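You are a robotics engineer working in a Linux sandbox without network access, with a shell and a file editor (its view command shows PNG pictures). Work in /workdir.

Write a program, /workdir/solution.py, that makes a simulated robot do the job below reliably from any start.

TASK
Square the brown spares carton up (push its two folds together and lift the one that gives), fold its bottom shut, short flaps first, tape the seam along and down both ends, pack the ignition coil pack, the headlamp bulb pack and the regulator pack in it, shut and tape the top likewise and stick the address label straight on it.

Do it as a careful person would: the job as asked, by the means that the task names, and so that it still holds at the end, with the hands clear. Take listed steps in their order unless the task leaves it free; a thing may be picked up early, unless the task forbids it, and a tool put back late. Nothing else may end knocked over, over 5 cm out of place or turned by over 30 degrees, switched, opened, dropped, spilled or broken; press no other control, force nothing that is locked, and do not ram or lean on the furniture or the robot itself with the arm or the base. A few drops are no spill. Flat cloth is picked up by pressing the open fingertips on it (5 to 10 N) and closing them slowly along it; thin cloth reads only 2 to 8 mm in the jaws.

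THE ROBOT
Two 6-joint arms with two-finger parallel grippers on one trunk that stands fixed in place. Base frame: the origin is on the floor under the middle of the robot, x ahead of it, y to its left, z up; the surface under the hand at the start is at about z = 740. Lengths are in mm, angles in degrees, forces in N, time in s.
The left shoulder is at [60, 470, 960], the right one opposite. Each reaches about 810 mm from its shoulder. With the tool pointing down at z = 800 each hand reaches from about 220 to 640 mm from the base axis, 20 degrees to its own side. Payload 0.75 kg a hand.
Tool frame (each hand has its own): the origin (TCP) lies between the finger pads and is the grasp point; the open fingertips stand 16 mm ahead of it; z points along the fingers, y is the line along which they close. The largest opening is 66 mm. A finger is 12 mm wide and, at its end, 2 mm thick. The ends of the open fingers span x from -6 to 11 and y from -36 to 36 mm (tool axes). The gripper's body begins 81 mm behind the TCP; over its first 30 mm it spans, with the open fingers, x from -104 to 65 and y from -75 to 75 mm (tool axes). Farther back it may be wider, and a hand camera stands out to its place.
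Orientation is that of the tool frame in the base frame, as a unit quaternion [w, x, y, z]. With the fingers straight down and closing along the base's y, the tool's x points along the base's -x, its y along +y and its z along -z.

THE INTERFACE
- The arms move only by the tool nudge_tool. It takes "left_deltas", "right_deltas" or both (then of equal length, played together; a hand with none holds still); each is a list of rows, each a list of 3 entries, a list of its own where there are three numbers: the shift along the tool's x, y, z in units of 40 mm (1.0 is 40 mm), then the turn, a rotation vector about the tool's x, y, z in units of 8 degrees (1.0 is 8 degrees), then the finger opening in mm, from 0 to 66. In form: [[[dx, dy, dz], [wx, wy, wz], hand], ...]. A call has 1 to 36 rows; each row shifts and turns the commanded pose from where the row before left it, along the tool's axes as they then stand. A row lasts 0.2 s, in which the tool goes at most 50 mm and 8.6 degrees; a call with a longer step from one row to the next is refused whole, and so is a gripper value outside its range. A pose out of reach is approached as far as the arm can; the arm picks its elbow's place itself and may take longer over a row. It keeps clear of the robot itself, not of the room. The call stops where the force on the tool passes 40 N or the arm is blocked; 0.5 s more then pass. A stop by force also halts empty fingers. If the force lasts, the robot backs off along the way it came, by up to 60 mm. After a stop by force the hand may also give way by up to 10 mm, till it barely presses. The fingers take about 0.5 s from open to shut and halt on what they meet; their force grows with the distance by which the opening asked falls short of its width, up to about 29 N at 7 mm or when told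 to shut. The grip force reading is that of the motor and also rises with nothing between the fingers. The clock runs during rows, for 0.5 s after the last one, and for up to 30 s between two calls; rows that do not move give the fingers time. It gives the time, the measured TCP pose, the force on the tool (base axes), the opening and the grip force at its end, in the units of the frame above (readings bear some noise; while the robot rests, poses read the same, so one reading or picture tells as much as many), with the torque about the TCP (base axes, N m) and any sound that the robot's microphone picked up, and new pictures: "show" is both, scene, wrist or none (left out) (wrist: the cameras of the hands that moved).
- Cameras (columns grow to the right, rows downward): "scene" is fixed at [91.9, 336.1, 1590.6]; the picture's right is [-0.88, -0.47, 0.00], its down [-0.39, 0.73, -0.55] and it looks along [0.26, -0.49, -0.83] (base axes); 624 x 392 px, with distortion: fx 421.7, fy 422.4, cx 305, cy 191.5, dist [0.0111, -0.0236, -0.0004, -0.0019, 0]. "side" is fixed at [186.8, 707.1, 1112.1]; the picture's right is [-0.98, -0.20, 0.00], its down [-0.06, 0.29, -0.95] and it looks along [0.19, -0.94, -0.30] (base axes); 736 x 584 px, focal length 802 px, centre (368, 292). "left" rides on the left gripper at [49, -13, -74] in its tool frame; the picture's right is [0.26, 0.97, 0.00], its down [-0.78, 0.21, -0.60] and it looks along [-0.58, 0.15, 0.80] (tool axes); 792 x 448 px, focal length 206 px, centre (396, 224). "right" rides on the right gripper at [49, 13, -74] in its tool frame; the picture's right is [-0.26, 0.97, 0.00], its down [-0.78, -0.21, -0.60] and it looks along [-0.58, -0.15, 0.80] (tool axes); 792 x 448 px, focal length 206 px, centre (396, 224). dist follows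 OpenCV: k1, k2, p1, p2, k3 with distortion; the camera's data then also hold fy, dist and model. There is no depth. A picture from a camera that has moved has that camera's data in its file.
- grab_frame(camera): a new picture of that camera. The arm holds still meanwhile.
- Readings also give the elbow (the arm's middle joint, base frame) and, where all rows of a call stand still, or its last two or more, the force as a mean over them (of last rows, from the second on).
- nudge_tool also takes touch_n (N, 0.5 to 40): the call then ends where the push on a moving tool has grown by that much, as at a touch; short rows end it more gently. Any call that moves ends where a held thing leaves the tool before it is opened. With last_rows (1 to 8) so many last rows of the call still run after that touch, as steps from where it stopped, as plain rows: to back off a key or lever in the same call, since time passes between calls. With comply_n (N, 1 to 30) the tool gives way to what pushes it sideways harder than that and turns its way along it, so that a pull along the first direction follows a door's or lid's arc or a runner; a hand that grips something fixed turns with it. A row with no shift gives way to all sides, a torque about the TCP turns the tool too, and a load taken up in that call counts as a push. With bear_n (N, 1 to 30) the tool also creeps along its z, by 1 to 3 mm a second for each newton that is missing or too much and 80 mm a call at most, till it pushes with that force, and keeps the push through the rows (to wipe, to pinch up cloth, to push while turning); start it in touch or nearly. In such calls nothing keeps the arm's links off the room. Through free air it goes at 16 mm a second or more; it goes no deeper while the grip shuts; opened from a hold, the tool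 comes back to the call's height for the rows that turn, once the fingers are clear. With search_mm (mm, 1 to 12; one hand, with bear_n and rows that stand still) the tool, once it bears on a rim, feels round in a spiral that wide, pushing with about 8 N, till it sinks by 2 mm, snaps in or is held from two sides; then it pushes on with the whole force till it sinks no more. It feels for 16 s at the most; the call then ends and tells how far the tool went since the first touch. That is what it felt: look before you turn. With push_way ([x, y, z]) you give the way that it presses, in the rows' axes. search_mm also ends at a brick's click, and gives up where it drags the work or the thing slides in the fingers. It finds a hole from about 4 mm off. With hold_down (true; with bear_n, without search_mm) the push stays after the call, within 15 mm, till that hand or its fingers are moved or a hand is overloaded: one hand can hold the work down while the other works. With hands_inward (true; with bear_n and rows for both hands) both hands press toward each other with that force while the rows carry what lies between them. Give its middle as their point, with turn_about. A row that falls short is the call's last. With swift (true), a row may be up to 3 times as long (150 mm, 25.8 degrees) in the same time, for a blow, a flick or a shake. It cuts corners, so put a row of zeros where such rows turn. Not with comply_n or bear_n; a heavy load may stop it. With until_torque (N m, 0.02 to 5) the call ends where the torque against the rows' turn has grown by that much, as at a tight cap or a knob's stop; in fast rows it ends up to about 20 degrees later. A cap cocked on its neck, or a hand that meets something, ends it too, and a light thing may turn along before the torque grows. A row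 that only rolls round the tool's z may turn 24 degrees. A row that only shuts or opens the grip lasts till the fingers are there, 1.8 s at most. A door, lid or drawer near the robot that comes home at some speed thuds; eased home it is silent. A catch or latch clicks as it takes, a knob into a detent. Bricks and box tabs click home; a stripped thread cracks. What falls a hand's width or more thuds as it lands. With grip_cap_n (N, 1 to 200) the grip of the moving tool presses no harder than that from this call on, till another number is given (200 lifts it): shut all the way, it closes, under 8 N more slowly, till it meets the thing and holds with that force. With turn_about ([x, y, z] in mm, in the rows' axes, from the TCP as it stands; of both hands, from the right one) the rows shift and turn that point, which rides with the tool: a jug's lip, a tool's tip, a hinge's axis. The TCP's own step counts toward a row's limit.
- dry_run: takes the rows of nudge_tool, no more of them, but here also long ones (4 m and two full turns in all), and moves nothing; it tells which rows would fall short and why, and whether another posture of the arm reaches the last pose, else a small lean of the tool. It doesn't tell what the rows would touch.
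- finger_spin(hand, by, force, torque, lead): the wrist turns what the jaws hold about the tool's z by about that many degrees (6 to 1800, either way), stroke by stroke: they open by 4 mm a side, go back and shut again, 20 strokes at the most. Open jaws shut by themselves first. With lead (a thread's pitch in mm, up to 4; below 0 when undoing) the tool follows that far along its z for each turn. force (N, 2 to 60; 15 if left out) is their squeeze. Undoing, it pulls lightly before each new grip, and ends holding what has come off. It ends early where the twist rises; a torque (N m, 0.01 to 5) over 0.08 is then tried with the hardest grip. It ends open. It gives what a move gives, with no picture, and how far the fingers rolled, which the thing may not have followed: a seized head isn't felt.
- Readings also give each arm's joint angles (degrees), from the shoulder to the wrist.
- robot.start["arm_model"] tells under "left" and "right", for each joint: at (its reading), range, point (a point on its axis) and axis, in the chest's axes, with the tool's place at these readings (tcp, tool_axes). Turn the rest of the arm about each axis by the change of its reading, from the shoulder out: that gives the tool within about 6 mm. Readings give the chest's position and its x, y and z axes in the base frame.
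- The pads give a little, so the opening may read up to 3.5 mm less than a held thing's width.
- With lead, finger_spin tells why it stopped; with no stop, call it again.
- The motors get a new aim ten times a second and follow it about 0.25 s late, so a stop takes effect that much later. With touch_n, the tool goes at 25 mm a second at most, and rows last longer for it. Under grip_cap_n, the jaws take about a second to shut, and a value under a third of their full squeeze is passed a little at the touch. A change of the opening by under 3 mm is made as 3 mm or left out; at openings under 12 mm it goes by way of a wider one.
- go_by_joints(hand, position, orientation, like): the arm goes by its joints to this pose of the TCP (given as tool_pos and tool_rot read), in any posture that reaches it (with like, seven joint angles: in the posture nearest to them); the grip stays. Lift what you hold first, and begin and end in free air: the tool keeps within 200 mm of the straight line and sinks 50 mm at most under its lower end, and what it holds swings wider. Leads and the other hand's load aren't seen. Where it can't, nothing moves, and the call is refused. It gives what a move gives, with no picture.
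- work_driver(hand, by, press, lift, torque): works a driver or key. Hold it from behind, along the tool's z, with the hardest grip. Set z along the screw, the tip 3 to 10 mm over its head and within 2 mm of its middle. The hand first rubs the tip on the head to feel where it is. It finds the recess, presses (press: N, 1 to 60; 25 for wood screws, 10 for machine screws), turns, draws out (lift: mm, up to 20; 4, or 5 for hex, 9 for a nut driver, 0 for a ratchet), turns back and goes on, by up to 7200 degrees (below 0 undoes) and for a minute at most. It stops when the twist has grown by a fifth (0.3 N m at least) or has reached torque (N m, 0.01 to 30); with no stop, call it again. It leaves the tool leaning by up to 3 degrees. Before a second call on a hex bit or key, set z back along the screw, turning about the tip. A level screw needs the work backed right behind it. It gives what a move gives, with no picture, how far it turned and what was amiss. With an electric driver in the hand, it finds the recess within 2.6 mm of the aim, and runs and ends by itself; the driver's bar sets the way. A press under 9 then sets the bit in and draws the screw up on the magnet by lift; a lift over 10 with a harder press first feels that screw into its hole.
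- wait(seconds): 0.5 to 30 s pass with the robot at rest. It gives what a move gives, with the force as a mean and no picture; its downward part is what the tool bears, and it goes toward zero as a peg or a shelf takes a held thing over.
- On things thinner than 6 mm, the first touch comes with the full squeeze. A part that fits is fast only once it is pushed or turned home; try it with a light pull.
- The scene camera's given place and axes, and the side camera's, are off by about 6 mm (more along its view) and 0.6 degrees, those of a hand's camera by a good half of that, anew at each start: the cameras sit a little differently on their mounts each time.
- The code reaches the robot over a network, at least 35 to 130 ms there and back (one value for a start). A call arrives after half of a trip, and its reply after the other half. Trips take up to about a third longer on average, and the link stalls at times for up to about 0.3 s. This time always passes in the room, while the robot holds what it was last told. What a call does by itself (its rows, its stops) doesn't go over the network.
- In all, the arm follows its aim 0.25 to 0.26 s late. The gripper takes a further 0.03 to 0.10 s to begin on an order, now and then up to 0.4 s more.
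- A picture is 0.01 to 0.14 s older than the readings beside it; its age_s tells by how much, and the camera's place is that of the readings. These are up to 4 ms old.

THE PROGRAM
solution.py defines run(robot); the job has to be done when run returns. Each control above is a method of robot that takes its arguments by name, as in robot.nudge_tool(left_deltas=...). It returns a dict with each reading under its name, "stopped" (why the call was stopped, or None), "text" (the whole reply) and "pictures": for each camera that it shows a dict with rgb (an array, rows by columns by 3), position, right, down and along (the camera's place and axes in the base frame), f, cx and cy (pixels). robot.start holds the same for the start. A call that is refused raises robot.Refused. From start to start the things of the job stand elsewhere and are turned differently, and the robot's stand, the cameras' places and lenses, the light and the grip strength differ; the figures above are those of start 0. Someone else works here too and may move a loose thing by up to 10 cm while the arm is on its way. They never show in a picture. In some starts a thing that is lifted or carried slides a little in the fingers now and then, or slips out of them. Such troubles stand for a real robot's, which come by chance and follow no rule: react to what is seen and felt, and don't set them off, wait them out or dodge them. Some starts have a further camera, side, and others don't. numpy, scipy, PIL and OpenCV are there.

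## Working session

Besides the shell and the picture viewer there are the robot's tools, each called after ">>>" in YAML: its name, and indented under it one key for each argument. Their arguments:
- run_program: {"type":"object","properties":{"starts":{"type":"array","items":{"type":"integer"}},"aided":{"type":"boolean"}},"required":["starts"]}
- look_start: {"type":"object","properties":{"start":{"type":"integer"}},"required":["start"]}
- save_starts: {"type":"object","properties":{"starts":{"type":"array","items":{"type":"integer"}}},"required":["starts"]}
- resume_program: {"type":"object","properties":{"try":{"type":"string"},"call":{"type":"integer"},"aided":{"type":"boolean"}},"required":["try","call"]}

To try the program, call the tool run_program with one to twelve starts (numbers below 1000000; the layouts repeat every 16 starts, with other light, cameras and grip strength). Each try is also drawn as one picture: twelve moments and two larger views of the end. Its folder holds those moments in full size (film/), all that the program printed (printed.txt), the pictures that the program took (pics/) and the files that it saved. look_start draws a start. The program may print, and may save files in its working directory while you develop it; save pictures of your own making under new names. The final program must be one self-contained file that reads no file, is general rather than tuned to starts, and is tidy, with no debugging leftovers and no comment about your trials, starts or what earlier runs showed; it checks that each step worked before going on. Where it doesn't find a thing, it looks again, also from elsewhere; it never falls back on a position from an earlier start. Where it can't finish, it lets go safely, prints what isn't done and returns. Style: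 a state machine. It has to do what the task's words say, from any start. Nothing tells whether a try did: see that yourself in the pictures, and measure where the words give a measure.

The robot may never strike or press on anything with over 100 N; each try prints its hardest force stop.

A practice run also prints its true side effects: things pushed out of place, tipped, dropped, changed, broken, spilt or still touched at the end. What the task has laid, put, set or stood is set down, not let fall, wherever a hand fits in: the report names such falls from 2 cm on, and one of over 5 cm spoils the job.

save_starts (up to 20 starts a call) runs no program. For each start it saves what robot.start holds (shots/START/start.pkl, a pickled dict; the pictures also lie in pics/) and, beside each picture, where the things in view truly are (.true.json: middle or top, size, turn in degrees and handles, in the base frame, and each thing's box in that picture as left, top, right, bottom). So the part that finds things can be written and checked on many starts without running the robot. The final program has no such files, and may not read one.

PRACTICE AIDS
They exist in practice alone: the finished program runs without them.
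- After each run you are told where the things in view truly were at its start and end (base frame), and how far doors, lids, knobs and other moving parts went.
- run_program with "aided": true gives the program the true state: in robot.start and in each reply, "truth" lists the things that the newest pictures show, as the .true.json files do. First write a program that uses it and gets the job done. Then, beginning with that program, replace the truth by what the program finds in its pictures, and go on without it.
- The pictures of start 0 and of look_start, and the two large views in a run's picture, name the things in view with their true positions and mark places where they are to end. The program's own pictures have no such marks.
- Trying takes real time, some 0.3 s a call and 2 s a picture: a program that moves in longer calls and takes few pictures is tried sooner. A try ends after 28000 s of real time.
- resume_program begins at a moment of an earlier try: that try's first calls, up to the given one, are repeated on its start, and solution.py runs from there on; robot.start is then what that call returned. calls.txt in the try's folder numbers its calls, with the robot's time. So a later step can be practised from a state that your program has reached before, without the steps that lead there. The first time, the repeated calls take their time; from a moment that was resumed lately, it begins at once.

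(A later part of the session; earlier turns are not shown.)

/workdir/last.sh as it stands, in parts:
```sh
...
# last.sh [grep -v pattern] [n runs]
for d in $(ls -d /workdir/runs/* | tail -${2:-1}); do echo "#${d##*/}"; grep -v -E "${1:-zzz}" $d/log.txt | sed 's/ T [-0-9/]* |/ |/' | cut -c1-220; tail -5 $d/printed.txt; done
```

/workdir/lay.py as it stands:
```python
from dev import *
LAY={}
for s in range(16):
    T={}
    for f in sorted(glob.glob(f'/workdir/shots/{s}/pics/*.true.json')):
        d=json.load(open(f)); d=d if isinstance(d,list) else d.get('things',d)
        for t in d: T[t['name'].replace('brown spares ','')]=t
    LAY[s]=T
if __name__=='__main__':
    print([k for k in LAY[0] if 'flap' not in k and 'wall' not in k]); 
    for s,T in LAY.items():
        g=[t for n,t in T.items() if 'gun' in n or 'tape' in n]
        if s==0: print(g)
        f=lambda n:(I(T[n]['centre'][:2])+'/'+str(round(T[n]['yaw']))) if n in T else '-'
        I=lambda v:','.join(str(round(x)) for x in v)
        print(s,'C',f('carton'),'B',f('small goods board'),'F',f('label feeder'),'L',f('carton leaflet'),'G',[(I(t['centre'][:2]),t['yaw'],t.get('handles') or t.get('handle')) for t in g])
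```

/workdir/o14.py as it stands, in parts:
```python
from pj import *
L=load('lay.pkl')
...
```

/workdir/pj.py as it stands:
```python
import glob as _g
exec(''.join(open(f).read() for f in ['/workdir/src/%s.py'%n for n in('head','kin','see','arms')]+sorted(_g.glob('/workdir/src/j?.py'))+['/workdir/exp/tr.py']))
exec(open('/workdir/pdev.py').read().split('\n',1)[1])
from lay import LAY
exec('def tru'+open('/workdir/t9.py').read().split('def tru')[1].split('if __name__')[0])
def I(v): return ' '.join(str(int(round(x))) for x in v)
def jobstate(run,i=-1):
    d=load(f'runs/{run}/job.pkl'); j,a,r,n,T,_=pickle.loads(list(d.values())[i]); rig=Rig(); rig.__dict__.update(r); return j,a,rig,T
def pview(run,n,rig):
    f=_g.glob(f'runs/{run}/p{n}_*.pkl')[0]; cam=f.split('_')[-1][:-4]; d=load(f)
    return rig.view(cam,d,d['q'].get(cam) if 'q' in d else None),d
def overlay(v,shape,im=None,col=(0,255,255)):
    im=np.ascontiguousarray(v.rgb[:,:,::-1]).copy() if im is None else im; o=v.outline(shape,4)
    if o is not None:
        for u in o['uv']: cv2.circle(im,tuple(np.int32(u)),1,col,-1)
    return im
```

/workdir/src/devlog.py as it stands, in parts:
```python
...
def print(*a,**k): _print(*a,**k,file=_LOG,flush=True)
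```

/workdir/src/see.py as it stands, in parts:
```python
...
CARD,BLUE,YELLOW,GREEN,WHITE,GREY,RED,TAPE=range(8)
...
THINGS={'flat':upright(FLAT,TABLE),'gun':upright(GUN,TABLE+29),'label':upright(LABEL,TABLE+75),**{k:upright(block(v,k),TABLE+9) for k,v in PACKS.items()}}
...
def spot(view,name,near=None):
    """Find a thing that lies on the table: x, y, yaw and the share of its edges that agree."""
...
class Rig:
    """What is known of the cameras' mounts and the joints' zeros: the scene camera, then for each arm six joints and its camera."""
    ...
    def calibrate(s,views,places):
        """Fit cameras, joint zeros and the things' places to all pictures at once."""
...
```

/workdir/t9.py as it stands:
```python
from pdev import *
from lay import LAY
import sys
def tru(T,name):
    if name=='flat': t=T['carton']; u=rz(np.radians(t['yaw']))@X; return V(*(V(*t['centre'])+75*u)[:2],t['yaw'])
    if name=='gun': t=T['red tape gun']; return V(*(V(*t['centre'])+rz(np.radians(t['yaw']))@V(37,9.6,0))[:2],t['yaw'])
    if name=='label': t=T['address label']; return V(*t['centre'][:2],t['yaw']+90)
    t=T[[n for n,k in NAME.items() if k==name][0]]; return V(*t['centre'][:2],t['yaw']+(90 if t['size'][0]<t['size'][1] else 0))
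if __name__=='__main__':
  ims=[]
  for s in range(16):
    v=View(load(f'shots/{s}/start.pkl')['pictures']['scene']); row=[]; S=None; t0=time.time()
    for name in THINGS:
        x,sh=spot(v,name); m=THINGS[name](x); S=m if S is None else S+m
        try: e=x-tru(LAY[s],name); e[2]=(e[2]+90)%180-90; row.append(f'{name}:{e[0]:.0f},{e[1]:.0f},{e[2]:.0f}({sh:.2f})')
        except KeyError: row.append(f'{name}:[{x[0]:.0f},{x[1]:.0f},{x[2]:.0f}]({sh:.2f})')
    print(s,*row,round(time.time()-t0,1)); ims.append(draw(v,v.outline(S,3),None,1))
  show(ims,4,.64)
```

```bash
cd /workdir && for s in 0 3 4 5 6 7 8; do echo "#$s $(grep '^==' runs/101_start$s/log.txt | awk '{print $2}' | tr '\n' ' ' | sed 's/short_flaps crease_short long_flaps take_gun aim_gun hold_flaps tape tape_on cut put_gun/SEAL/g')"; grep -E 'held [0-9]|^[a-z_]+: |cal ' runs/101_start$s/log.txt | sed 's/\] \[.*\] /] /' | cut -c1-200 | tr '\n' ';' | sed 's/  */ /g' | cut -c1-1100; echo; done
```

```text
#0 survey draw_near square upend place_box SEAL swing flip shift_box place_box pack pack stow pack stow pack stow pack spread SEAL take_label lay_label press_label end 
 cal flat:388 -226 -90 gun:453 -534 11 label:503 121 0 1:330 197 0 2:286 89 90 3:376 89 -90 | 83 76 62 84 58 52 59 60 52 90 57 | q -1 0 0 2 1 0 , 2 0 0 -4 -1 -2; held 154 [62.1 0.3 0.3 3.1 -0.2 5.5] 0.64; held 159 [61.9 0.1 0.2 2.1 -0.1 5.8] 0.66; held 213 [62.4 -0. -1. 0.2 -0.2 5.9] 0.64; held 283 [30.1 -5.9 23.1] 0.31; held 302 [19.2 14.9 13.3] 0.76; held 335 [18.2 -3.9 11.8] 0.52; held 368 [19.1 -2.7 13.9] 0.53; held 499 [62.6 0.3 0.3 0.4 -0.2 6.6] 0.69; held 504 [62.1 -0.1 0.2 -1.2 -0.2 7.3] 0.62; held 558 [61.8 -0.1 -0.5 -3.3 -0.2 6.9] 0.66;

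#3 survey draw_near square upend place_box short_flaps crease_short long_flaps recover crease_short long_flaps take_gun aim_gun hold_flaps tape tape_on cut put_gun swing flip shift_box place_box pack pack stow pack pack stow pack pack stow pack spread short_flaps crease_short end 
 cal flat:443 -213 -85 gun:474 -535 8 label:590 172 7 1:383 249 1 2:338 141 -90 3:428 141 90 | 83 63 75 81 65 67 65 53 63 83 75 | q 0 0 0 0 0 2 , 0 0 0 1 -2 1;long_flaps: a short flap stands too high; held 197 [62.2 0.5 0.2 3.1 -0. 2.3] 0.64; held 202 [64. 0.5 -0.3 -3.6 -0.5 9.1] 0.68; held 256 [64.1 0.2 -0.5 -3.1 -0. 7.1] 0.67; held 325 [13.8 -0.6 21.7] 0.73; held 344 [19.7 14.9 12.9] 0.7; held 377 [16.4 -1.2 20.8] 0.81; held 396 [19.3 -1.7 9.4] 0.76; held 429 [13.6 -3.7 20.5] 0.71; held 448 [19.6 -0.8 10.9] 0.78;crease_short: stopped in row 16 (right hand): the force on the tool passed its limit at 46 N (the readings are from after the stop); the commanded pose is now the measured one;

#4 survey draw_near square upend place_box SEAL swing flip shift_box place_box pack pack stow pack pack stow pack pack stow pack spread short_flaps crease_short end 
 cal flat:435 -131 -81 gun:458 -429 14 label:535 221 -21 1:370 330 -14 2:301 237 77 3:388 215 76 | 78 74 61 69 62 62 64 31 58 72 70 | q 2 1 0 -9 -1 4 , 1 0 -1 0 -1 -1; held 162 [62.4 0.3 0.2 9. -0.1 4.7] 0.58; held 167 [62. 0.3 -0. 7.1 -0.1 5.7] 0.66; held 221 [62.9 -0.2 -1.4 7.8 0.4 4. ] 0.55; held 291 [14.6 -0.7 18.5] 0.59; held 310 [19.8 22. 10. ] 0.49; held 343 [12.8 1. 20.8] 0.64; held 362 [20.4 1.6 8.3] 0.51; held 395 [15. -1.7 16.7] 0.54; held 414 [18.7 2.5 10.1] 0.64;crease_short: stopped in row 16 (right hand): the force on the tool passed its limit at 47 N (the readings are from after the stop); the commanded pose is now the measured one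;

#5 survey draw_near square upend place_box SEAL swing flip shift_box place_box pack pack stow pack pack stow pack pack stow pack spread short_flaps crease_short end 
 cal flat:462 -198 -86 gun:486 -452 19 label:583 208 -9 1:400 260 -7 2:342 158 83 3:432 147 83 | 79 45 79 76 72 65 67 52 62 74 62 | q 1 0 0 -1 -2 2 , 0 0 0 -1 1 0; held 161 [61.5 0.1 0.2 2.9 -0. 1.6] 0.69; held 166 [61.3 0.2 0.1 1.6 -0.2 2.5] 0.79; held 220 [62. -0.8 -1.4 -1.1 0.2 2.2] 0.66; held 289 [14.6 0.3 22.5] 0.68; held 308 [19.7 16.4 15.1] 0.81; held 341 [14. 0.3 21. ] 0.56; held 360 [20.8 -3.2 13.5] 0.59; held 393 [14. -2.2 20.7] 0.58; held 412 [18.8 -3.1 15.2] 0.68;crease_short: stopped in row 15 (right hand): the force on the tool passed its limit at 46 N (the readings are from after the stop); the commanded pose is now the measured one;

#6 survey draw_near square upend place_box SEAL swing flip end 
 cal flat:376 -178 -110 gun:480 -507 31 label:487 207 16 1:327 245 1 2:282 137 -90 3:371 138 -90 | 85 67 77 84 64 61 56 54 64 82 75 | q 0 0 0 0 0 -1 , 2 0 0 -5 1 1; held 153 [63.8 0.1 0.2 2.9 0.2 7.5] 0.64; held 158 [63.5 -0. 0.2 2.5 0.3 7.9] 0.67; held 212 [62.4 -0.1 0. 0.2 0.3 8.3] 0.68;flip: the right hand cannot reach [ 367. -270. 817.];

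#7 survey draw_near square upend place_box SEAL swing flip shift_box place_box pack pack stow pack pack stow pack pack stow pack spread SEAL take_label lay_label press_label end 
 cal flat:448 -198 -88 gun:490 -442 35 label:587 185 26 1:336 197 82 2:437 139 -8 3:450 228 -8 | 80 54 75 82 75 81 66 57 69 82 65 | q -1 0 0 2 1 -1 , 0 0 0 1 0 1; held 161 [61.8 0.1 0.2 6. -0. 0.9] 0.7; held 166 [61.5 0.3 0.1 4.7 -0.2 1.7] 0.77; held 220 [62.3 -0.6 -1.5 1.8 0.2 1.5] 0.67; held 289 [14.1 -0.5 20.4] 0.72; held 308 [18.5 13.9 18.2] 0.78; held 341 [13.7 -4.1 21.3] 0.76; held 360 [19.6 -1. 12.7] 0.77; held 393 [13.8 -1.6 22. ] 0.83; held 412 [23.5 -2.2 8.5] 0.82; held 543 [62.1 0.4 0.2 4.4 -0.1 2.6] 0.62; held 548 [62. 0.2 0.2 4.6 -0.3 2.7] 0.75; held 603 [ 59.6 0.5 -0.2 -13.7 -0.4 5.5] 0.69;

#8 survey draw_near square upend place_box SEAL swing flip shift_box place_box pack pack stow pack stow pack pack stow pack spread short_flaps crease_short end 
 cal flat:386 -271 -93 gun:464 -515 18 label:508 102 -24 1:345 241 -6 2:289 139 84 3:378 129 84 | 81 76 68 90 70 64 57 69 52 85 52 | q -2 0 0 4 1 1 , -1 0 0 5 -1 0; held 154 [61.3 0.3 0.1 4.9 -0.2 1. ] 0.63; held 159 [60.8 0. -0.1 3.6 -0.3 1.8] 0.68; held 213 [62. -1.4 -3.8 1.8 0.3 1. ] 0.62; held 283 [14.7 1.2 21. ] 0.65; held 302 [18.7 15.7 10.9] 0.62; held 339 [21. -5.1 5.1] 0.54; held 372 [14.9 1.4 21. ] 0.58; held 391 [19.8 -5.1 6.9] 0.72;crease_short: stopped in row 16 (right hand): the force on the tool passed its limit at 46 N (the readings are from after the stop); the commanded pose is now the measured one;
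```

```bash
cd /workdir && sed -n '/== short_flaps/,/== recover/p' runs/101_start3/log.txt | sed '/== recover/q' | grep -v STOP | cut -c1-150 | sed 's/ T [-0-9/]* |/ |/'; for s in 0 4 5 6 7 8; do echo "#$s"; grep -A1 -E '== (long_flaps|crease_short)' runs/101_start$s/log.txt | grep found | cut -c1-100; done
```

```text
== short_flaps call 61 t=128 real=190
   found 65 [357.9, -175.7, -45.5, 79.7, -0.6, 2.2, 7.9, 1.1] [0.8 0.9] 0.57
   T  c 352 -178 866 l -47/0 hz -1.00 th 81 B 1/0/0/0 | l e -3 1 -4 f 0 0 -1 g66 r e 1 0 -2 f 0 0 1 g66
   T s4 c 352 -180 866 l -44/-0 hz -1.00 th 83 B 1/1/15/14 | l e -7 -1 0 f 4 -4 -1 g66 r e 6 -9 -2 f -4 4 -2 g66
   T s6 c 349 -179 866 l -44/0 hz -1.00 th 86 B 1/1/30/23 | l e -8 -2 0 f 4 -2 -2 g66 r e 6 -10 -1 f -5 4 -3 g66
   T s9 c 349 -179 866 l -44/-0 hz -1.00 th 87 B 0/0/51/44 | l e -8 -2 1 f 5 -6 -4 g66 r e 5 -7 0 f -3 4 -5 g66
   T sh c 351 -179 866 l -44/-0 hz -1.00 th 87 B -1/0/86/82 | l e -4 -3 4 f 1 -1 -6 g66 r e 3 -4 0 f -1 2 -5 g66
== crease_short call 81 t=151 real=227
   found 84 [352.7, -171.6, -46.1, 85.6, -0.8, 1.4, 32.3, 53.2] [0.8 0.9] 0.62
   T  c 349 -173 866 l -47/-0 hz -1.00 th 86 B 0/0/44/41 | l e 0 0 -5 f -1 2 2 g66 r e 0 -1 0 f 1 1 0 g66
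   T  c 351 -173 866 l -47/0 hz -1.00 th 87 B 0/-1/44/129 | l e 0 2 3 f 1 -1 -2 g66 r e 0 0 1 f 0 1 -4 g46
   T  c 345 -179 866 l -43/0 hz -1.00 th 87 B 0/-1/44/164 | l e -1 2 3 f 1 -3 -2 g66 r e 0 0 0 f 0 0 -2 g13
   T d1 c 342 -177 867 l -43/-0 hz -1.00 th 87 B 0/-1/44/172 | l e 0 2 4 f 1 -2 -2 g66 r e 0 0 0 f 1 0 -2 g7
   T  c 346 -180 866 l -43/0 hz -1.00 th 87 B 0/-1/44/130 | l e 0 2 4 f 1 -2 -2 g66 r e 2 -1 -1 f -1 0 0 g46
   T  c 345 -180 866 l -43/0 hz -1.00 th 87 B 0/-1/44/114 | l e 0 2 4 f 1 -1 -2 g66 r e 0 0 0 f 0 0 0 g46
   T  c 345 -180 866 l -43/-0 hz -1.00 th 87 B 0/-1/129/96 | l e 0 2 4 f 1 -1 -2 g66 r e 2 -1 0 f -1 0 -3 g46
   T  c 342 -182 867 l -45/-0 hz -1.00 th 87 B 0/-1/166/96 | l e 0 2 3 f 1 -1 -2 g66 r e 2 -1 -1 f -1 2 -1 g12
   T d-1 c 343 -183 867 l -45/-0 hz -1.00 th 87 B 0/-1/172/96 | l e 0 2 3 f 1 -1 -2 g66 r e 2 -1 -1 f 0 2 -2 g7
   T  c 341 -180 866 l -44/-0 hz -1.00 th 87 B 0/-1/129/96 | l e 0 2 3 f 1 -1 -2 g66 r e 0 0 0 f 0 -1 0 g46
   T  c 340 -180 866 l -45/-0 hz -1.00 th 87 B 0/-1/97/96 | l e 0 2 4 f 1 -1 -2 g66 r e 0 0 -1 f 0 0 1 g46
== long_flaps call 111 t=190 real=285
   found 116 [342.9, -178.9, -44.2, 84.5, 1.9, 1.4, 95.0, 56.6] [1.  1.2] 0.63
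   T  c 340 -180 866 l -45/-0 hz -1.00 th 87 B 0/-1/97/96 | l e 1 -1 -9 f -1 3 2 g66 r e 1 -2 2 f -1 0 -1 g66
long_flaps: a short flap stands too high
   T tr1 c 340 -180 866 l -45/-0 hz -1.00 th 87 B 0/-1/97/96 | l e 1 -1 -9 f -1 3 2 g66 r e 1 -2 2 f -1 0 -1 g66
== recover call 113 t=193 real=295
#0
   found 81 [353.5, -168.1, -45.8, 87.5, -0.1, 0.3, 36.7, 42.4] [0.8 0.8] 0.51
   found 113 [351.1, -169.7, -44.6, 88.4, 0.7, 0.2, 89.8, 101.1] [0.9 1.2] 0.6
   found 427 [378.0, -176.0, -45.4, 92.3, 0.3, 0.3, 43.1, 45.8] [0.8 0.8] 0.44
   found 459 [385.7, -184.0, -47.0, 92.8, -0.5, 0.2, 89.8, 101.9] [0.9 0.9] 0.62
#4
   found 89 [365.9, -169.7, -45.8, 86.5, 1.3, 1.9, 37.5, 44.8] [0.8 0.9] 0.51
   found 121 [355.9, -178.5, -43.2, 88.5, 1.5, 0.2, 93.9, 102.0] [0.9 1.2] 0.64
   found 477 [403.6, -218.7, -27.2, 91.6, 3.5, 1.7, 42.1, 49.1] [0.9 0.9] 0.42
#5
   found 89 [356.7, -171.3, -47.1, 88.3, 1.0, 3.2, 36.9, 44.9] [0.8 0.8] 0.58
   found 121 [350.0, -179.5, -45.3, 86.3, 1.6, 0.4, 99.5, 98.1] [0.9 1.2] 0.68
   found 471 [367.2, -182.6, -49.3, 92.7, -1.2, 2.1, 39.8, 44.7] [0.8 0.8] 0.67
#6
   found 81 [354.9, -161.3, -46.2, 86.0, -0.8, 1.1, 33.9, 49.9] [0.8 0.8] 0.58
   found 113 [345.8, -166.4, -44.3, 89.2, 0.2, 0.2, 91.8, 106.5] [0.9 1. ] 0.67
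#7
   found 89 [351.6, -171.8, -47.5, 86.8, 6.7, 0.8, 33.1, 50.9] [0.8 0.8] 0.58
   found 121 [345.7, -179.3, -45.1, 86.5, 1.7, 0.7, 95.9, 94.8] [0.9 1.2] 0.65
   found 471 [370.3, -185.3, -46.2, 92.4, -2.8, 2.4, 44.1, 46.3] [0.8 0.8] 0.58
   found 503 [373.7, -189.1, -48.1, 91.9, 0.3, 1.1, 94.3, 96.2] [0.9 1.1] 0.71
#8
   found 81 [352.0, -172.1, -46.3, 85.6, -1.1, 1.3, 39.8, 46.3] [0.8 0.9] 0.61
   found 113 [345.7, -179.1, -44.4, 86.2, 1.2, 0.4, 91.1, 99.3] [0.9 1.2] 0.66
   found 450 [376.8, -189.0, -45.9, 91.7, -1.1, 2.1, 40.1, 47.5] [0.8 0.8] 0.59
```

```bash
cd /workdir && ls runs/101_start0/*.png | xargs -n1 basename | tr '\n' ' '; ls runs/101_start0/film; for s in 0 7; do grep -c rip runs/101_start$s/log.txt; grep -E 'snap|== (tape|cut|put)' runs/101_start$s/log.txt | tr '\n' ';' | sed 's/  */ /g; s/real=[0-9]*//g'; echo; done; cat pv.py
```

```text
d-1c.png d-1i.png d1c.png d1i.png f0c.png f0i.png f1c.png f1i.png f2c.png f2i.png f3c.png f3i.png f4c.png f4i.png film.png g1c.png g1r.png g2c.png g2r.png g3c.png g3i.png g3r.png h0c.png h0i.png k0c.png k0l.png k0r.png k1c.png k1r.png k2c.png k2l.png k2r.png k3c.png k3i.png k4c.png k4r.png l0c.png l0i.png l0l.png l2i.png l2l.png l4c.png l4i.png l4l.png loc.png loi.png m0c.png m0i.png m0l.png m0r.png m3i.png m3r.png m7i.png m7l.png nc.png ni.png p0c.png p0r.png p1c.png p1r.png p2c.png p2r.png p3c.png p3r.png pc.png pi.png r0c.png r0i.png s4c.png s4i.png s6c.png s6i.png s9c.png s9i.png shc.png shi.png t0c.png t0i.png t1c.png t1i.png t2c.png t2i.png t3c.png t3i.png t4c.png t4i.png t5c.png t5i.png t6c.png t6i.png t7c.png t7i.png wc.png wi.png 00_0s.png
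01_443s.png
02_535s.png
03_586s.png
04_602s.png
05_633s.png
06_666s.png
07_682s.png
08_698s.png
09_718s.png
10_742s.png
11_812s.png
13
== tape call 165 t=239 ;== tape_on call 179 t=255 ;== cut call 199 t=284 ; >> 205 heard: snap;== put_gun call 207 t=293 ;== tape call 510 t=638 ;== tape_on call 524 t=655 ;== cut call 544 t=683 ; >> 550 heard: snap;== put_gun call 552 t=692 ;
14
== tape call 172 t=263 ;== tape_on call 186 t=281 ; >> 203 heard: snap, rip;== cut call 206 t=311 ; >> 212 heard: snap;== put_gun call 214 t=321 ;== tape call 554 t=735 ;== tape_on call 568 t=752 ;== cut call 588 t=782 ; >> 596 heard: snap;== put_gun call 598 t=793 ;
import sys,cv2,numpy as np,glob,os
# pv.py ncol name[:x0,y0,x1,y1[,scale]] ...   (names in last run or RUN=nnn); default crops by camera letter
d=sorted(glob.glob('/workdir/runs/'+os.environ.get('RUN','')+'*'))[-1]; ims=[]
D={'c':(150,0,490,300,1.3),'i':(130,60,620,450,1),'r':(130,0,660,448,.87),'l':(130,0,660,448,.87)}
for a in sys.argv[2:]:
    n,_,c=a.partition(':'); im=cv2.imread(f'{d}/{n}.png')
    if im is None: continue
    c=[float(x) for x in c.split(',')] if c else D.get(n[-1],(0,0,999,999,1)); x0,y0,x1,y1=map(int,c[:4]); k=c[4] if len(c)>4 else 1
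    im=cv2.resize(im[y0:y1,x0:x1],None,fx=k,fy=k,interpolation=cv2.INTER_CUBIC if k>=1 else cv2.INTER_AREA); cv2.putText(im,n,(3,14),0,.5,(0,255,255),1); ims.append(im)
nc=int(sys.argv[1]); h=max(i.shape[0] for i in ims); rows=[np.hstack([np.pad(i,((0,h-i.shape[0]),(0,0),(0,0))) for i in ims[k:k+nc]]) for k in range(0,len(ims),nc)]
w=max(r.shape[1] for r in rows); cv2.imwrite('/workdir/v/m.png',np.vstack([np.pad(r,((0,0),(0,w-r.shape[1]),(0,0))) for r in rows]))
```

View /workdir/runs/101_start7/film.png

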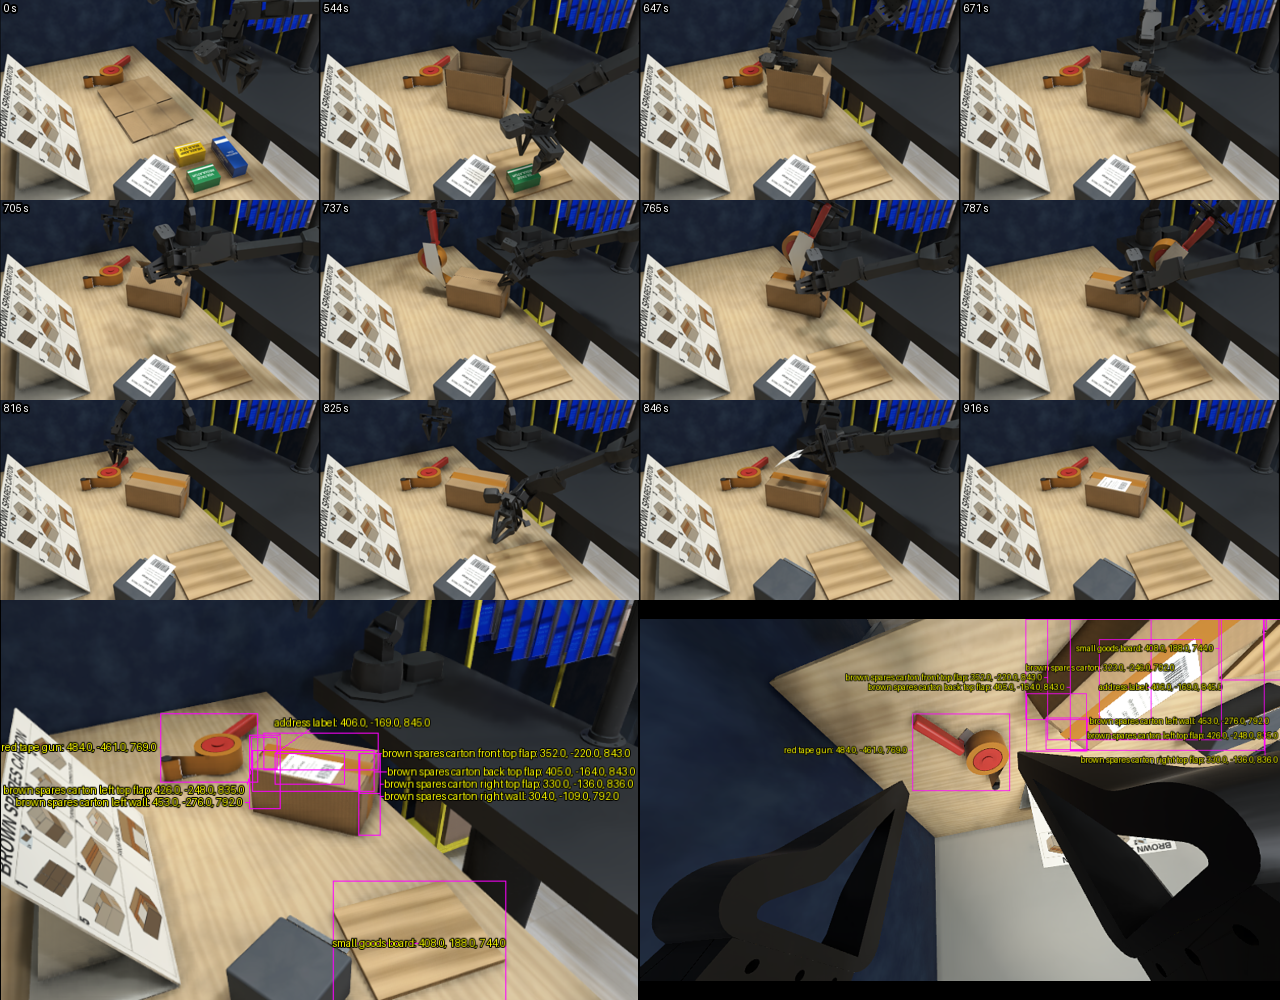

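```bash
cd /workdir && RUN=101_start0 python3 pv.py 3 pi:250,200,600,440,1.3 ni:250,200,600,440,1.3 f3i:200,200,550,440,1.3 t7i:250,160,600,400,1.3 g3r:130,0,660,360,.86 p0r:130,0,660,360,.86
```

```text
(no output)
```

View /workdir/v/m.png

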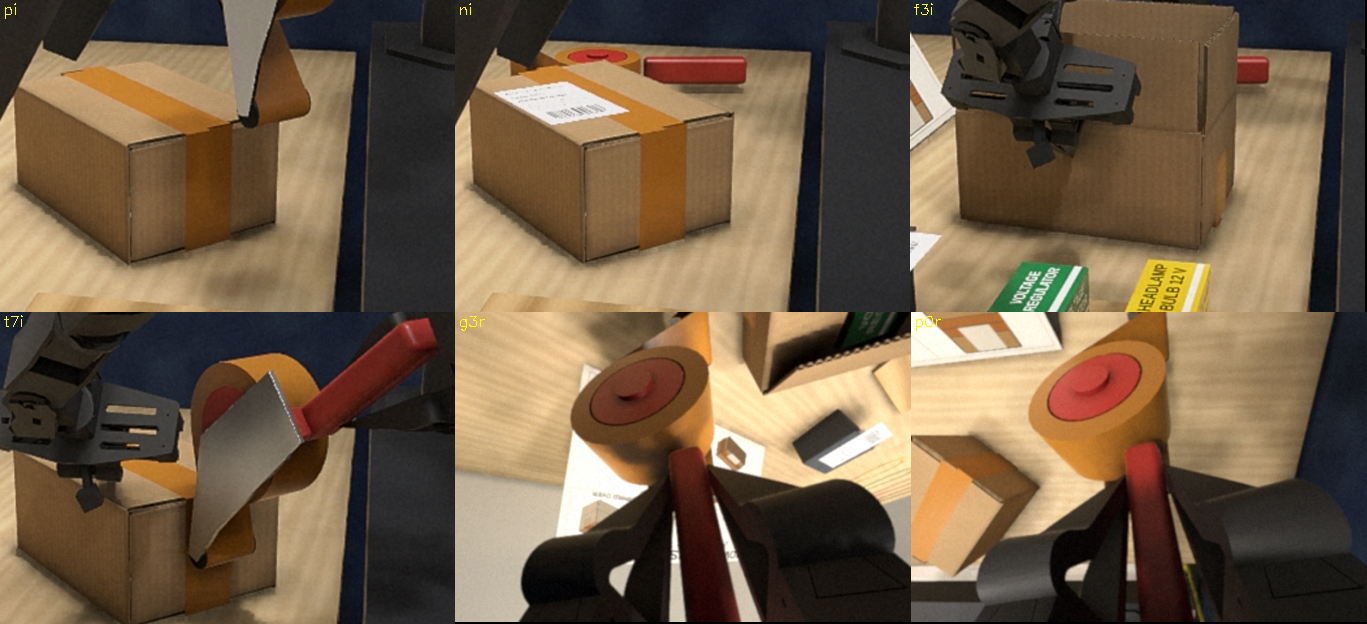

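```bash
cd /workdir && for s in 7 0; do sed -n '/== tape call/,/== put_gun/p' runs/101_start$s/log.txt | sed '/== put_gun/q' | cut -c1-190 | sed 's/ T [-0-9/]* |/ |/; s/ hz [-0-9.]* th [0-9]*//; s/ B [-0-9/]*//; s/The microphone//' | sed 's/  */ /g'; done; ls runs/101_start7/pics | sed -n '40,75p' | tr '\n' ' '
```

```text
== tape call 172 t=263 real=408
 T c 345 -179 866 l -45/-0 ro 137 -3 -36 gt 0 0 0 | l e 0 4 -2 f 3 -7 -20 g35 r e 0 0 0 f 0 0 0 g22
 >> 178 heard: rip
 T t0 c 345 -179 866 l -45/0 ro 124 -6 -38 gt 0 0 5 | l e -1 4 -2 f 3 -7 -20 g35 r e -1 -2 1 f -4 8 -1 g22
 >> 181 heard: rip
 T c 345 -179 867 l -45/0 ro 124 -8 -3 gt 0 0 6 | l e -1 5 -2 f 3 -7 -20 g35 r e -3 -1 -1 f -3 8 -1 g23
 T t1 c 345 -179 866 l -45/-0 ro 119 -12 12 gt 0 0 1 | l e -1 4 -2 f 3 -6 -20 g35 r e 2 -9 -6 f -3 4 -5 g22
 >> 186 heard: rip, rip, rip
 T t2 c 344 -179 866 l -45/-0 ro -6 -4 19 gt 0 0 6 | l e -1 4 -2 f 2 -6 -20 g35 r e 2 -3 -1 f -1 3 -11 g23
== tape_on call 186 t=281 real=445
 T c 344 -180 866 l -45/-0 ro -7 -5 19 gt 0 0 6 | l e 1 0 0 f 0 0 1 g0 r e 1 -2 -1 f 0 4 -12 g23
 >> 192 heard: rip
 T t3 c 344 -180 866 l -45/-0 ro -7 -3 19 gt 0 0 6 | l e -1 2 -4 f 2 -3 -18 g0 r e 1 -2 -1 f 0 4 -12 g23
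 >> 195 heard: rip, rip
 T c 344 -180 866 l -45/-0 ro -100 -4 18 gt 0 0 6 | l e -1 2 -4 f 2 -4 -18 g0 r e 1 -1 -3 f -1 3 -10 g23
 >> 197 heard: rip
 T t4 c 344 -180 866 l -45/-0 ro -134 -5 0 gt 0 -1 1 | l e -1 2 -4 f 2 -4 -18 g0 r e 0 -1 -3 f 0 2 -3 g22
 T t5 c 344 -180 866 l -45/-0 ro -134 -3 -26 gt 0 0 1 | l e -1 2 -4 f 2 -4 -18 g0 r e 0 -2 -5 f 0 0 -2 g22
 >> 203 heard: snap, rip
 T t6 c 344 -180 866 l -45/-0 ro -135 -3 -31 gt 0 1 -4 | l e -1 2 -4 f 2 -3 -18 g0 r e -8 0 -4 f 6 -3 -3 g22
 >> 206 heard: rip
 T t7 c 344 -180 866 l -45/0 ro -134 -3 -40 gt 0 1 -5 | l e -1 2 -4 f 2 -4 -19 g0 r e -6 -3 -1 f 6 -2 -5 g23
== cut call 206 t=311 real=506
 T c 344 -180 866 l -45/0 ro -187 -1 18 gt 0 1 -5 | l e -1 2 -4 f 2 -4 -19 g0 r e -2 0 -8 f 0 2 -1 g23
 >> 212 heard: snap
 T c 344 -180 866 l -45/0 ro -199 1 47 gt 0 1 -5 | l e -1 2 -4 f 2 -4 -19 g0 r e -1 -1 -4 f 0 0 -3 g23
== put_gun call 214 t=321 real=522
== tape call 165 t=239 real=381
 T c 351 -170 866 l -45/-0 ro 134 0 -36 gt 0 0 0 | l e -2 3 0 f 4 -8 -20 g34 r e -1 1 -2 f -1 -1 1 g22
 >> 171 heard: rip
 T t0 c 351 -170 866 l -45/-0 ro 124 -4 -39 gt 0 0 6 | l e -2 3 0 f 4 -8 -20 g34 r e -2 -1 -2 f -6 6 2 g23
 >> 174 heard: rip
 T c 351 -170 866 l -45/-0 ro 125 -3 -3 gt 0 0 6 | l e -2 3 0 f 4 -8 -20 g34 r e -3 -1 -1 f -4 7 1 g23
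 >> 176 heard: rip
 T t1 c 351 -170 866 l -45/-0 ro 107 -3 20 gt 0 0 1 | l e -2 3 0 f 3 -6 -20 g34 r e -1 -3 0 f 0 2 -9 g22
 >> 179 heard: rip, rip, rip
 T t2 c 351 -170 866 l -45/-0 ro -22 1 20 gt 0 0 1 | l e -2 3 0 f 3 -6 -20 g34 r e 3 -3 1 f -1 4 -11 g22
== tape_on call 179 t=255 real=418
 T c 352 -170 866 l -45/-0 ro -21 0 20 gt 0 0 1 | l e 2 0 0 f -1 1 0 g0 r e 3 -2 1 f 0 5 -12 g22
 T t3 c 352 -170 866 l -45/-0 ro -24 0 20 gt 0 0 1 | l e 1 0 -2 f 0 -1 -18 g0 r e 2 -2 1 f 0 5 -12 g22
 >> 188 heard: rip, rip, rip
 T c 352 -170 866 l -45/-0 ro -115 4 18 gt 0 0 1 | l e 0 0 -2 f 0 0 -18 g0 r e 3 -2 0 f -1 3 -10 g22
 T t4 c 352 -170 866 l -45/-0 ro -142 1 2 gt 0 0 0 | l e 0 -1 -2 f 1 0 -17 g0 r e 0 0 -3 f 0 2 -3 g22
 T t5 c 352 -170 866 l -45/-0 ro -140 1 -24 gt 0 0 0 | l e -1 0 -2 f 1 -1 -18 g0 r e 0 -1 -4 f 0 2 -2 g22
 >> 196 heard: rip
 T t6 c 352 -170 866 l -45/-0 ro -134 2 -28 gt 0 1 -3 | l e -1 -1 -2 f 1 -1 -17 g0 r e -5 0 -6 f 5 -3 -2 g22
 T t7 c 352 -170 866 l -45/-0 ro -134 1 -36 gt 0 1 -4 | l e -1 -1 -2 f 1 -1 -17 g0 r e -4 -2 -1 f 5 -2 -5 g22
== cut call 199 t=284 real=476
 T c 352 -170 866 l -45/0 ro -187 4 24 gt 0 1 -4 | l e -1 -1 -2 f 0 0 -17 g0 r e -2 3 -6 f 1 4 -2 g22
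 >> 205 heard: snap
 T c 352 -170 866 l -45/0 ro -200 6 52 gt 0 1 -4 | l e -1 -1 -2 f 0 1 -17 g0 r e -2 2 -2 f 1 3 -4 g22
== put_gun call 207 t=293 real=493
035_scene.png 036_left.json 036_left.png 037_right.json 037_right.png 043_scene.json 043_scene.png 046_scene.json 046_scene.png 048_scene.json 048_scene.png 050_scene.json 050_scene.png 053_scene.json 053_scene.png 057_scene.json 057_scene.png 059_scene.json 059_scene.png 061_scene.json 061_scene.png 063_scene.json 063_scene.png 064_left.json 064_left.png 065_right.json 065_right.png 071_scene.json 071_scene.png 074_scene.json 074_scene.png 080_scene.json 080_scene.png 081_left.json 081_left.png 082_right.json 
```

```bash
cd /workdir && ls runs/101_start7/pics | grep png | awk -F_ '$1>=195 && $1<=262' | tr '\n' ' '; python3 - <<'E'
import cv2,numpy as np,glob
fs=[f for f in sorted(glob.glob('runs/101_start7/pics/*.png')) if 214<=int(f.split('/')[-1][:3])<=262]
ims=[]
for f in fs:
    n=f.split('/')[-1]
    if n[:3] in('216','237','246') or 0: pass
im=lambda n:cv2.imread(glob.glob(f'runs/101_start7/pics/{n}*.png')[0])
E
```

```text
195_scene.png 197_scene.png 198_side.png 200_scene.png 201_side.png 204_scene.png 206_scene.png 207_side.png 209_scene.png 211_scene.png 212_side.png 214_scene.png 215_side.png 217_scene.png 218_side.png 220_scene.png 221_side.png 224_scene.png 226_scene.png 229_scene.png 230_side.png 233_right.png 234_scene.png 235_right.png 238_scene.png 239_right.png 242_scene.png 243_right.png 246_scene.png 247_right.png 249_scene.png 250_left.png 251_right.png 252_scene.png 256_scene.png 257_side.png 260_scene.png 261_left.png 262_right.png 
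```

```bash
cd /workdir && cp runs/101_start7/pics/230_side.png runs/101_start7/a1i.png; cp runs/101_start7/pics/215_side.png runs/101_start7/a2i.png; cp runs/101_start7/pics/218_side.png runs/101_start7/a3i.png; cp runs/101_start7/pics/212_side.png runs/101_start7/a0i.png; cp runs/101_start7/pics/229_scene.png runs/101_start7/a4c.png; RUN=101_start7 python3 pv.py 3 a0i:300,100,620,400,1.3 a2i:300,100,620,400,1.3 a3i:300,100,620,400,1.3 a1i:330,130,570,330,2 a4c:260,80,420,220,2.8
```

```text
(no output)
```

View /workdir/v/m.png

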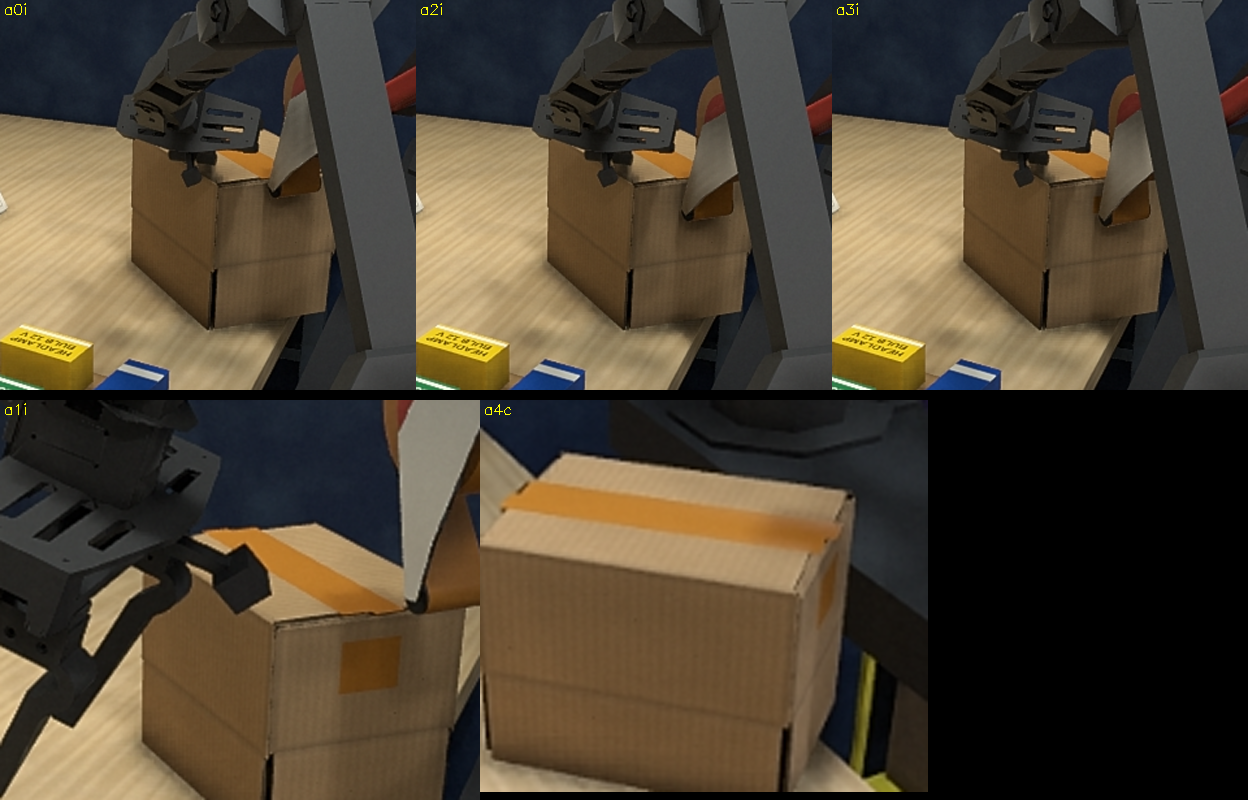

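```bash
cd /workdir && for r in 076_start10 077_start10 078_start10 080_start10 094_start10 096_start10 099_start10; do echo "#$r"; grep -E 'T t[3-8]|snap|STOP' runs/$r/log.txt | sed 's/ T [-0-9/]* |/ |/; s/ hz [-0-9.]* th [0-9]*//; s/ B [-0-9/]*//; s/| l e.* r e/r e/; s/ c [-0-9 ]* l [-0-9/]*//' | sed 's/  */ /g' | cut -c1-90; grep -E 'G\(-1[1-4]' runs/$r/solution.py | sed 's/; s.tell.*//; s/ *A.path(h,//' | cut -c1-130; done 2>&1 | head -90
```

```text
#076_start10
 T t3 ro -19 2 20 gt 0 1 2 r e 2 -2 2 f -1 4 -13 g22
 T t4 ro -132 -5 0 gt 0 0 -5 r e -6 -2 5 f 9 -3 -11 g22
 T t5 ro -130 -16 -5 gt 0 -3 7 r e -7 1 27 f 13 -4 -29 g23
[G(-120,14,33,-Z*3),G(-131,8,38,O),G(-129,-6,43,O),G(-126,-8,45,-t*6)],4,3,free=())
[G(-126,-65,45,-t*6)],7,free=())
#077_start10
[G(-120,14,33,-Z*3),G(-131,8,38,O),G(-129,-6,43,O),G(-126,-8,45,-t*6)],4,3,free=())
[G(-126,-65,45,-t*6)],7,free=())
[G(-116,16,28,-Z*6)],8,free=())
[G(-124,20,33,O),G(-138,14,45,O),G(-138,0,55,O)],4,3,free=())
[G(-136,-14,55,O)],4,3,free=())
[G(-126,-14,55,O),G(-126,-14,55,-t*4)],4,3,free=())
[G(-126,up,55,-t*4-Z*2)],5,3,free=())
#078_start10
 >> 190 heard: snap
[G(-120,14,33,-Z*3),G(-131,8,38,O),G(-129,-6,43,O),G(-126,-8,45,-t*6)],4,3,free=())
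[G(-126,-65,45,-t*6)],7,free=())
#080_start10
[G(-116,16,28,-Z*6)],8,free=())
[G(-124,20,33,O),G(-138,14,45,O),G(-138,0,55,O),G(-136,-14,55,O),G(-126,-14,55,O),G(-126,-14,55,-t*4)],4,3,free=())
[G(-126,-58,55,-t*4-Z*2)],5,free=())
        A.path('right',[G(-145,-56,50,O)],5,3,free=())
#094_start10
 STOP 399 stopped in row 8 (right hand): the held thing left the tool; the commanded pose 
 STOP 412 stopped in row 8 (right hand): the held thing left the tool; the commanded pose 
 >> 476 heard: snap
 T t3 ro -54 10 19 gt 0 1 2 r e 0 -4 1 f -1 6 -15 g22
 T t4 ro -146 6 -8 gt 0 1 -1 r e 5 -6 -2 f 2 1 -3 g22
 T t5 ro -144 8 -46 gt 0 1 0 r e 7 -6 2 f 0 1 -9 g22
[G(-116,16,28,-Z*6)],8,free=())
[G(-124,20,33,O),G(-138,14,45,O),G(-138,0,55,O),G(-136,-14,55,O),G(-126,-14,55,O),G(-126,-14,55,-t*4)],4,3,free=())
[G(-126,-55,55,-t*4-Z*2)],5,free=())
        A.path('right',[G(-145,-53,50,O)],5,3,free=())
#096_start10
 >> 483 heard: snap, rip
 T t3 ro -10 -5 19 gt 0 0 5 r e 2 -2 0 f -1 4 -11 g22
 T t4 ro -131 -8 -4 gt 0 -1 -1 r e -14 4 4 f 9 -6 -10 g22
 T t5 ro -131 -7 -7 gt 0 -1 7 r e -21 6 20 f 15 -5 -25 g23
 >> 510 heard: snap
 STOP 514 stopped in row 12 (right hand): the arm was blocked (hand on the other arm); the
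[G(-116,16,28,-Z*6)],8,free=())
[G(-124,20,33,O),G(-138,14,45,O),G(-138,0,55,O),G(-136,-14,55,O),G(-126,-14,55,O),G(-126,-14,55,-t*4)],4,3,free=())
[G(-126,-55,55,-t*4-Z*2)],5,free=())
        A.path('right',[G(-145,-53,50,O)],5,3,free=())
#099_start10
 >> 482 heard: snap, rip
 T t3 ro -20 0 18 gt 0 1 2 r e 2 -2 2 f 0 5 -14 g22
 T t4 ro -136 -3 0 gt 0 1 1 r e 0 -3 -2 f 0 2 -3 g22
 T t5 ro -135 -6 -29 gt 0 0 1 r e 0 -4 -3 f 0 3 -2 g22
 T t6 ro -133 -4 -35 gt 0 1 -4 r e -5 -2 -4 f 5 -3 -3 g22
 >> 511 heard: rip, snap, rip
 T t7 ro -132 -4 -60 gt 0 2 -4 r e -3 -5 -4 f 4 -1 -5 g22
 >> 515 heard: snap
[G(-116,16,28,-Z*6)],8,free=())
[G(-124,20,33,O),G(-142,14,45,O),G(-142,0,55,O)],4,3,free=())
[G(-142,-28,55,O)],4,3,free=())
[G(-128,-28,55,O),G(-128,-28,55,-t*4)],4,3,free=())
[G(-128,-50,55,-t*4-Z*2)],5,free=())
        A.path('right',[G(-145,-53,50,O)],5,3,free=())
```

```bash
cd /workdir && for r in 100_start1 100_start2 100_start3 101_start3 101_start4 101_start5 101_start6 101_start7 101_start8 101_start0; do echo "#$r $(grep -E 'T t[0156]|snap' runs/$r/log.txt | sed -E 's/.*T (t[0-9]).* ro ([-0-9 ]*) gt [-0-9]* [-0-9]* ([-0-9]*).*/\1 \2 (\3)/; s/ *>> [0-9]* heard: //' | tr '\n' ';')"; done
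```

```text
#100_start1 t0 124 0 -39 (6);t1 118 -3 14 (1);t5 -135 1 -28 (1);snap, rip;t6 -135 -1 -32 (-5);snap;t0 126 -2 -40 (6);t1 110 -5 19 (1);t5 -135 0 -25 (0);t6 -132 1 -29 (-3);snap;
#100_start2 t0 124 -2 -40 (6);t1 119 -7 12 (2);t5 -133 2 -25 (0);snap, rip;t6 -135 3 -38 (-6);snap;
#100_start3 t0 124 -4 -39 (5);t1 118 -7 15 (1);t5 -133 -3 -5 (3);t6 -133 -10 -25 (-6);snap;
#101_start3 t0 124 -10 -36 (6);t1 105 -10 19 (1);t5 -142 -6 -20 (1);t6 -134 -7 -29 (-5);snap;
#101_start4 t0 124 -4 -40 (6);t1 108 -3 19 (1);t5 -137 3 -19 (0);t6 -135 4 -24 (-4);snap;
#101_start5 t0 125 3 -42 (6);t1 111 2 19 (1);t5 -140 0 -26 (0);t6 -134 0 -35 (-6);snap;
#101_start6 t0 124 -2 -41 (6);t1 109 -3 19 (0);t5 -136 -4 -30 (0);snap, rip;t6 -135 -3 -40 (-6);snap;
#101_start7 t0 124 -6 -38 (5);t1 119 -12 12 (1);t5 -134 -3 -26 (1);snap, rip;t6 -135 -3 -31 (-4);snap;t0 126 -3 -39 (5);t1 117 -9 15 (1);t5 -132 -8 -6 (4);t6 -131 -10 -4 (1);snap;
#101_start8 t0 123 -7 -36 (6);t1 108 -9 20 (0);t5 -137 -5 -17 (0);t6 -136 -3 -29 (-7);snap;
#101_start0 t0 124 -4 -39 (6);t1 107 -3 20 (1);t5 -140 1 -24 (0);t6 -134 2 -28 (-3);snap;t0 125 -4 -39 (6);t1 116 -10 16 (1);t5 -137 -3 -24 (0);t6 -132 -2 -34 (-6);snap;
```

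```bash
cd /workdir
cat pdev.py | head -30; cat > o15.py <<'E'
from pj import *
import resource,sys,time
rss=lambda:resource.getrusage(resource.RUSAGE_SELF).ru_maxrss//1024
run=sys.argv[1]; rig=Rig(); print(rss()); t=time.time()
views=[pview(run,n,rig)[0] for n in(2,4,5,7,8,10,11,13,14,16 if run[-1]!='2' else 17,17 if run[-1]!='2' else 18)] if 0 else [pview(run,int(f.split('/p')[-1].split('_')[0]),rig)[0] for f in sorted(_g.glob(f'runs/{run}/p*_*.pkl'),key=lambda f:int(f.split('/p')[-1].split('_')[0]))[:11]]
print('views',rss(),time.time()-t); seen={n:spot(views[0],n) for n in THINGS}; print('spot',rss(),time.time()-t)
p,sh=rig.calibrate(views,{n:x for n,(x,share) in seen.items() if share>.45}); print('cal',rss(),time.time()-t,{n:I(x) for n,x in p.items()},I([100*a for n,a in sh]))
E
sed -i 's/^from pj import \*/from pj import *\nimport glob as _g/' o15.py; python3 o15.py 101_start2
```

```text
exec(open('/workdir/src/head.py').read()+open('/workdir/src/kin.py').read()+open('/workdir/src/see.py').read()+open('/workdir/src/arms.py').read()+open('/workdir/exp/tr.py').read())
import json,glob
NAME={'ignition coil pack':BLUE,'headlamp bulb pack':YELLOW,'regulator pack':GREEN}
def load(f): return pickle.load(open(f,'rb'))
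def truth(*ds): return {t['name'].replace('brown spares ',''):t for d in ds for t in d['truth']}
def tcarton(T):
    c,B,th=truthbox(T); a=lambda e:[T.get(f'carton {k} {e} flap',{}).get('now',0) for k in('front','back','left','right')]
    if th<5:
        u=rz(np.radians(T['carton']['yaw']))@X
        if 'carton back wall' in T: u=unit((V(*T['carton back wall']['centre'])-T['carton']['centre'])*[1,1,0]+u*100)
        c=V(*T['carton']['centre'][:2],746.1)+u*75; B=np.column_stack([u,Z,np.cross(u,Z)])
    return carton(th,a('top'),a('bottom')).placed(c,B)
def tpacks(T):
    o=None
    for n,k in NAME.items():
        if n in T:
            t=T[n]; b=block(PACKS[k],k).placed(V(*t['centre'][:2],t['foot_top_z'][0]),rz(np.radians(t['yaw']+(90 if t['size'][0]<t['size'][1] else 0)))); o=b if o is None else o+b
    return o
def draw(v,o,found=None,k=2,box=None):
    im=cv2.resize(v.rgb[:,:,::-1].copy(),None,fx=k,fy=k,interpolation=cv2.INTER_CUBIC)
    for i,u in enumerate(o['uv']):
        cv2.circle(im,tuple(int(x) for x in u*k),1,(255,0,255) if o['rim'][i] else (255,255,0),-1)
        if found is not None and found[1][i]>.3: cv2.circle(im,tuple(int(x) for x in found[0][i]*k),1,(0,255,0),-1)
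    if box: a=(o['uv'].min(0)-15).clip(0)*k; im=im[int(a[1]):int(a[1])+box[1],int(a[0]):int(a[0])+box[0]]
    return im
def show(ims,nc=2,s=1):
    h=max(i.shape[0] for i in ims); w=max(i.shape[1] for i in ims); M=np.zeros(((len(ims)+nc-1)//nc*h,nc*w,3),np.uint8)
    for k,i in enumerate(ims): M[k//nc*h:k//nc*h+i.shape[0],k%nc*w:k%nc*w+i.shape[1]]=i
    cv2.imwrite('/workdir/v/m.png',M if s==1 else cv2.resize(M,None,fx=s,fy=s,interpolation=cv2.INTER_AREA))
def campose(v,S,ang=7,spread=(10,10,10,4,4,4)):
98
views 407 0.3351616859436035
spot 409 1.1372926235198975
cal 585 8.240492343902588 {'flat': '401 -174 -97', 'gun': '506 -505 16', 'label': '586 199 -28', 1: '391 220 -2', 2: '342 114 88', 3: '432 110 88'} 83 78 83 83 77 63 73 64 66 84 79
```

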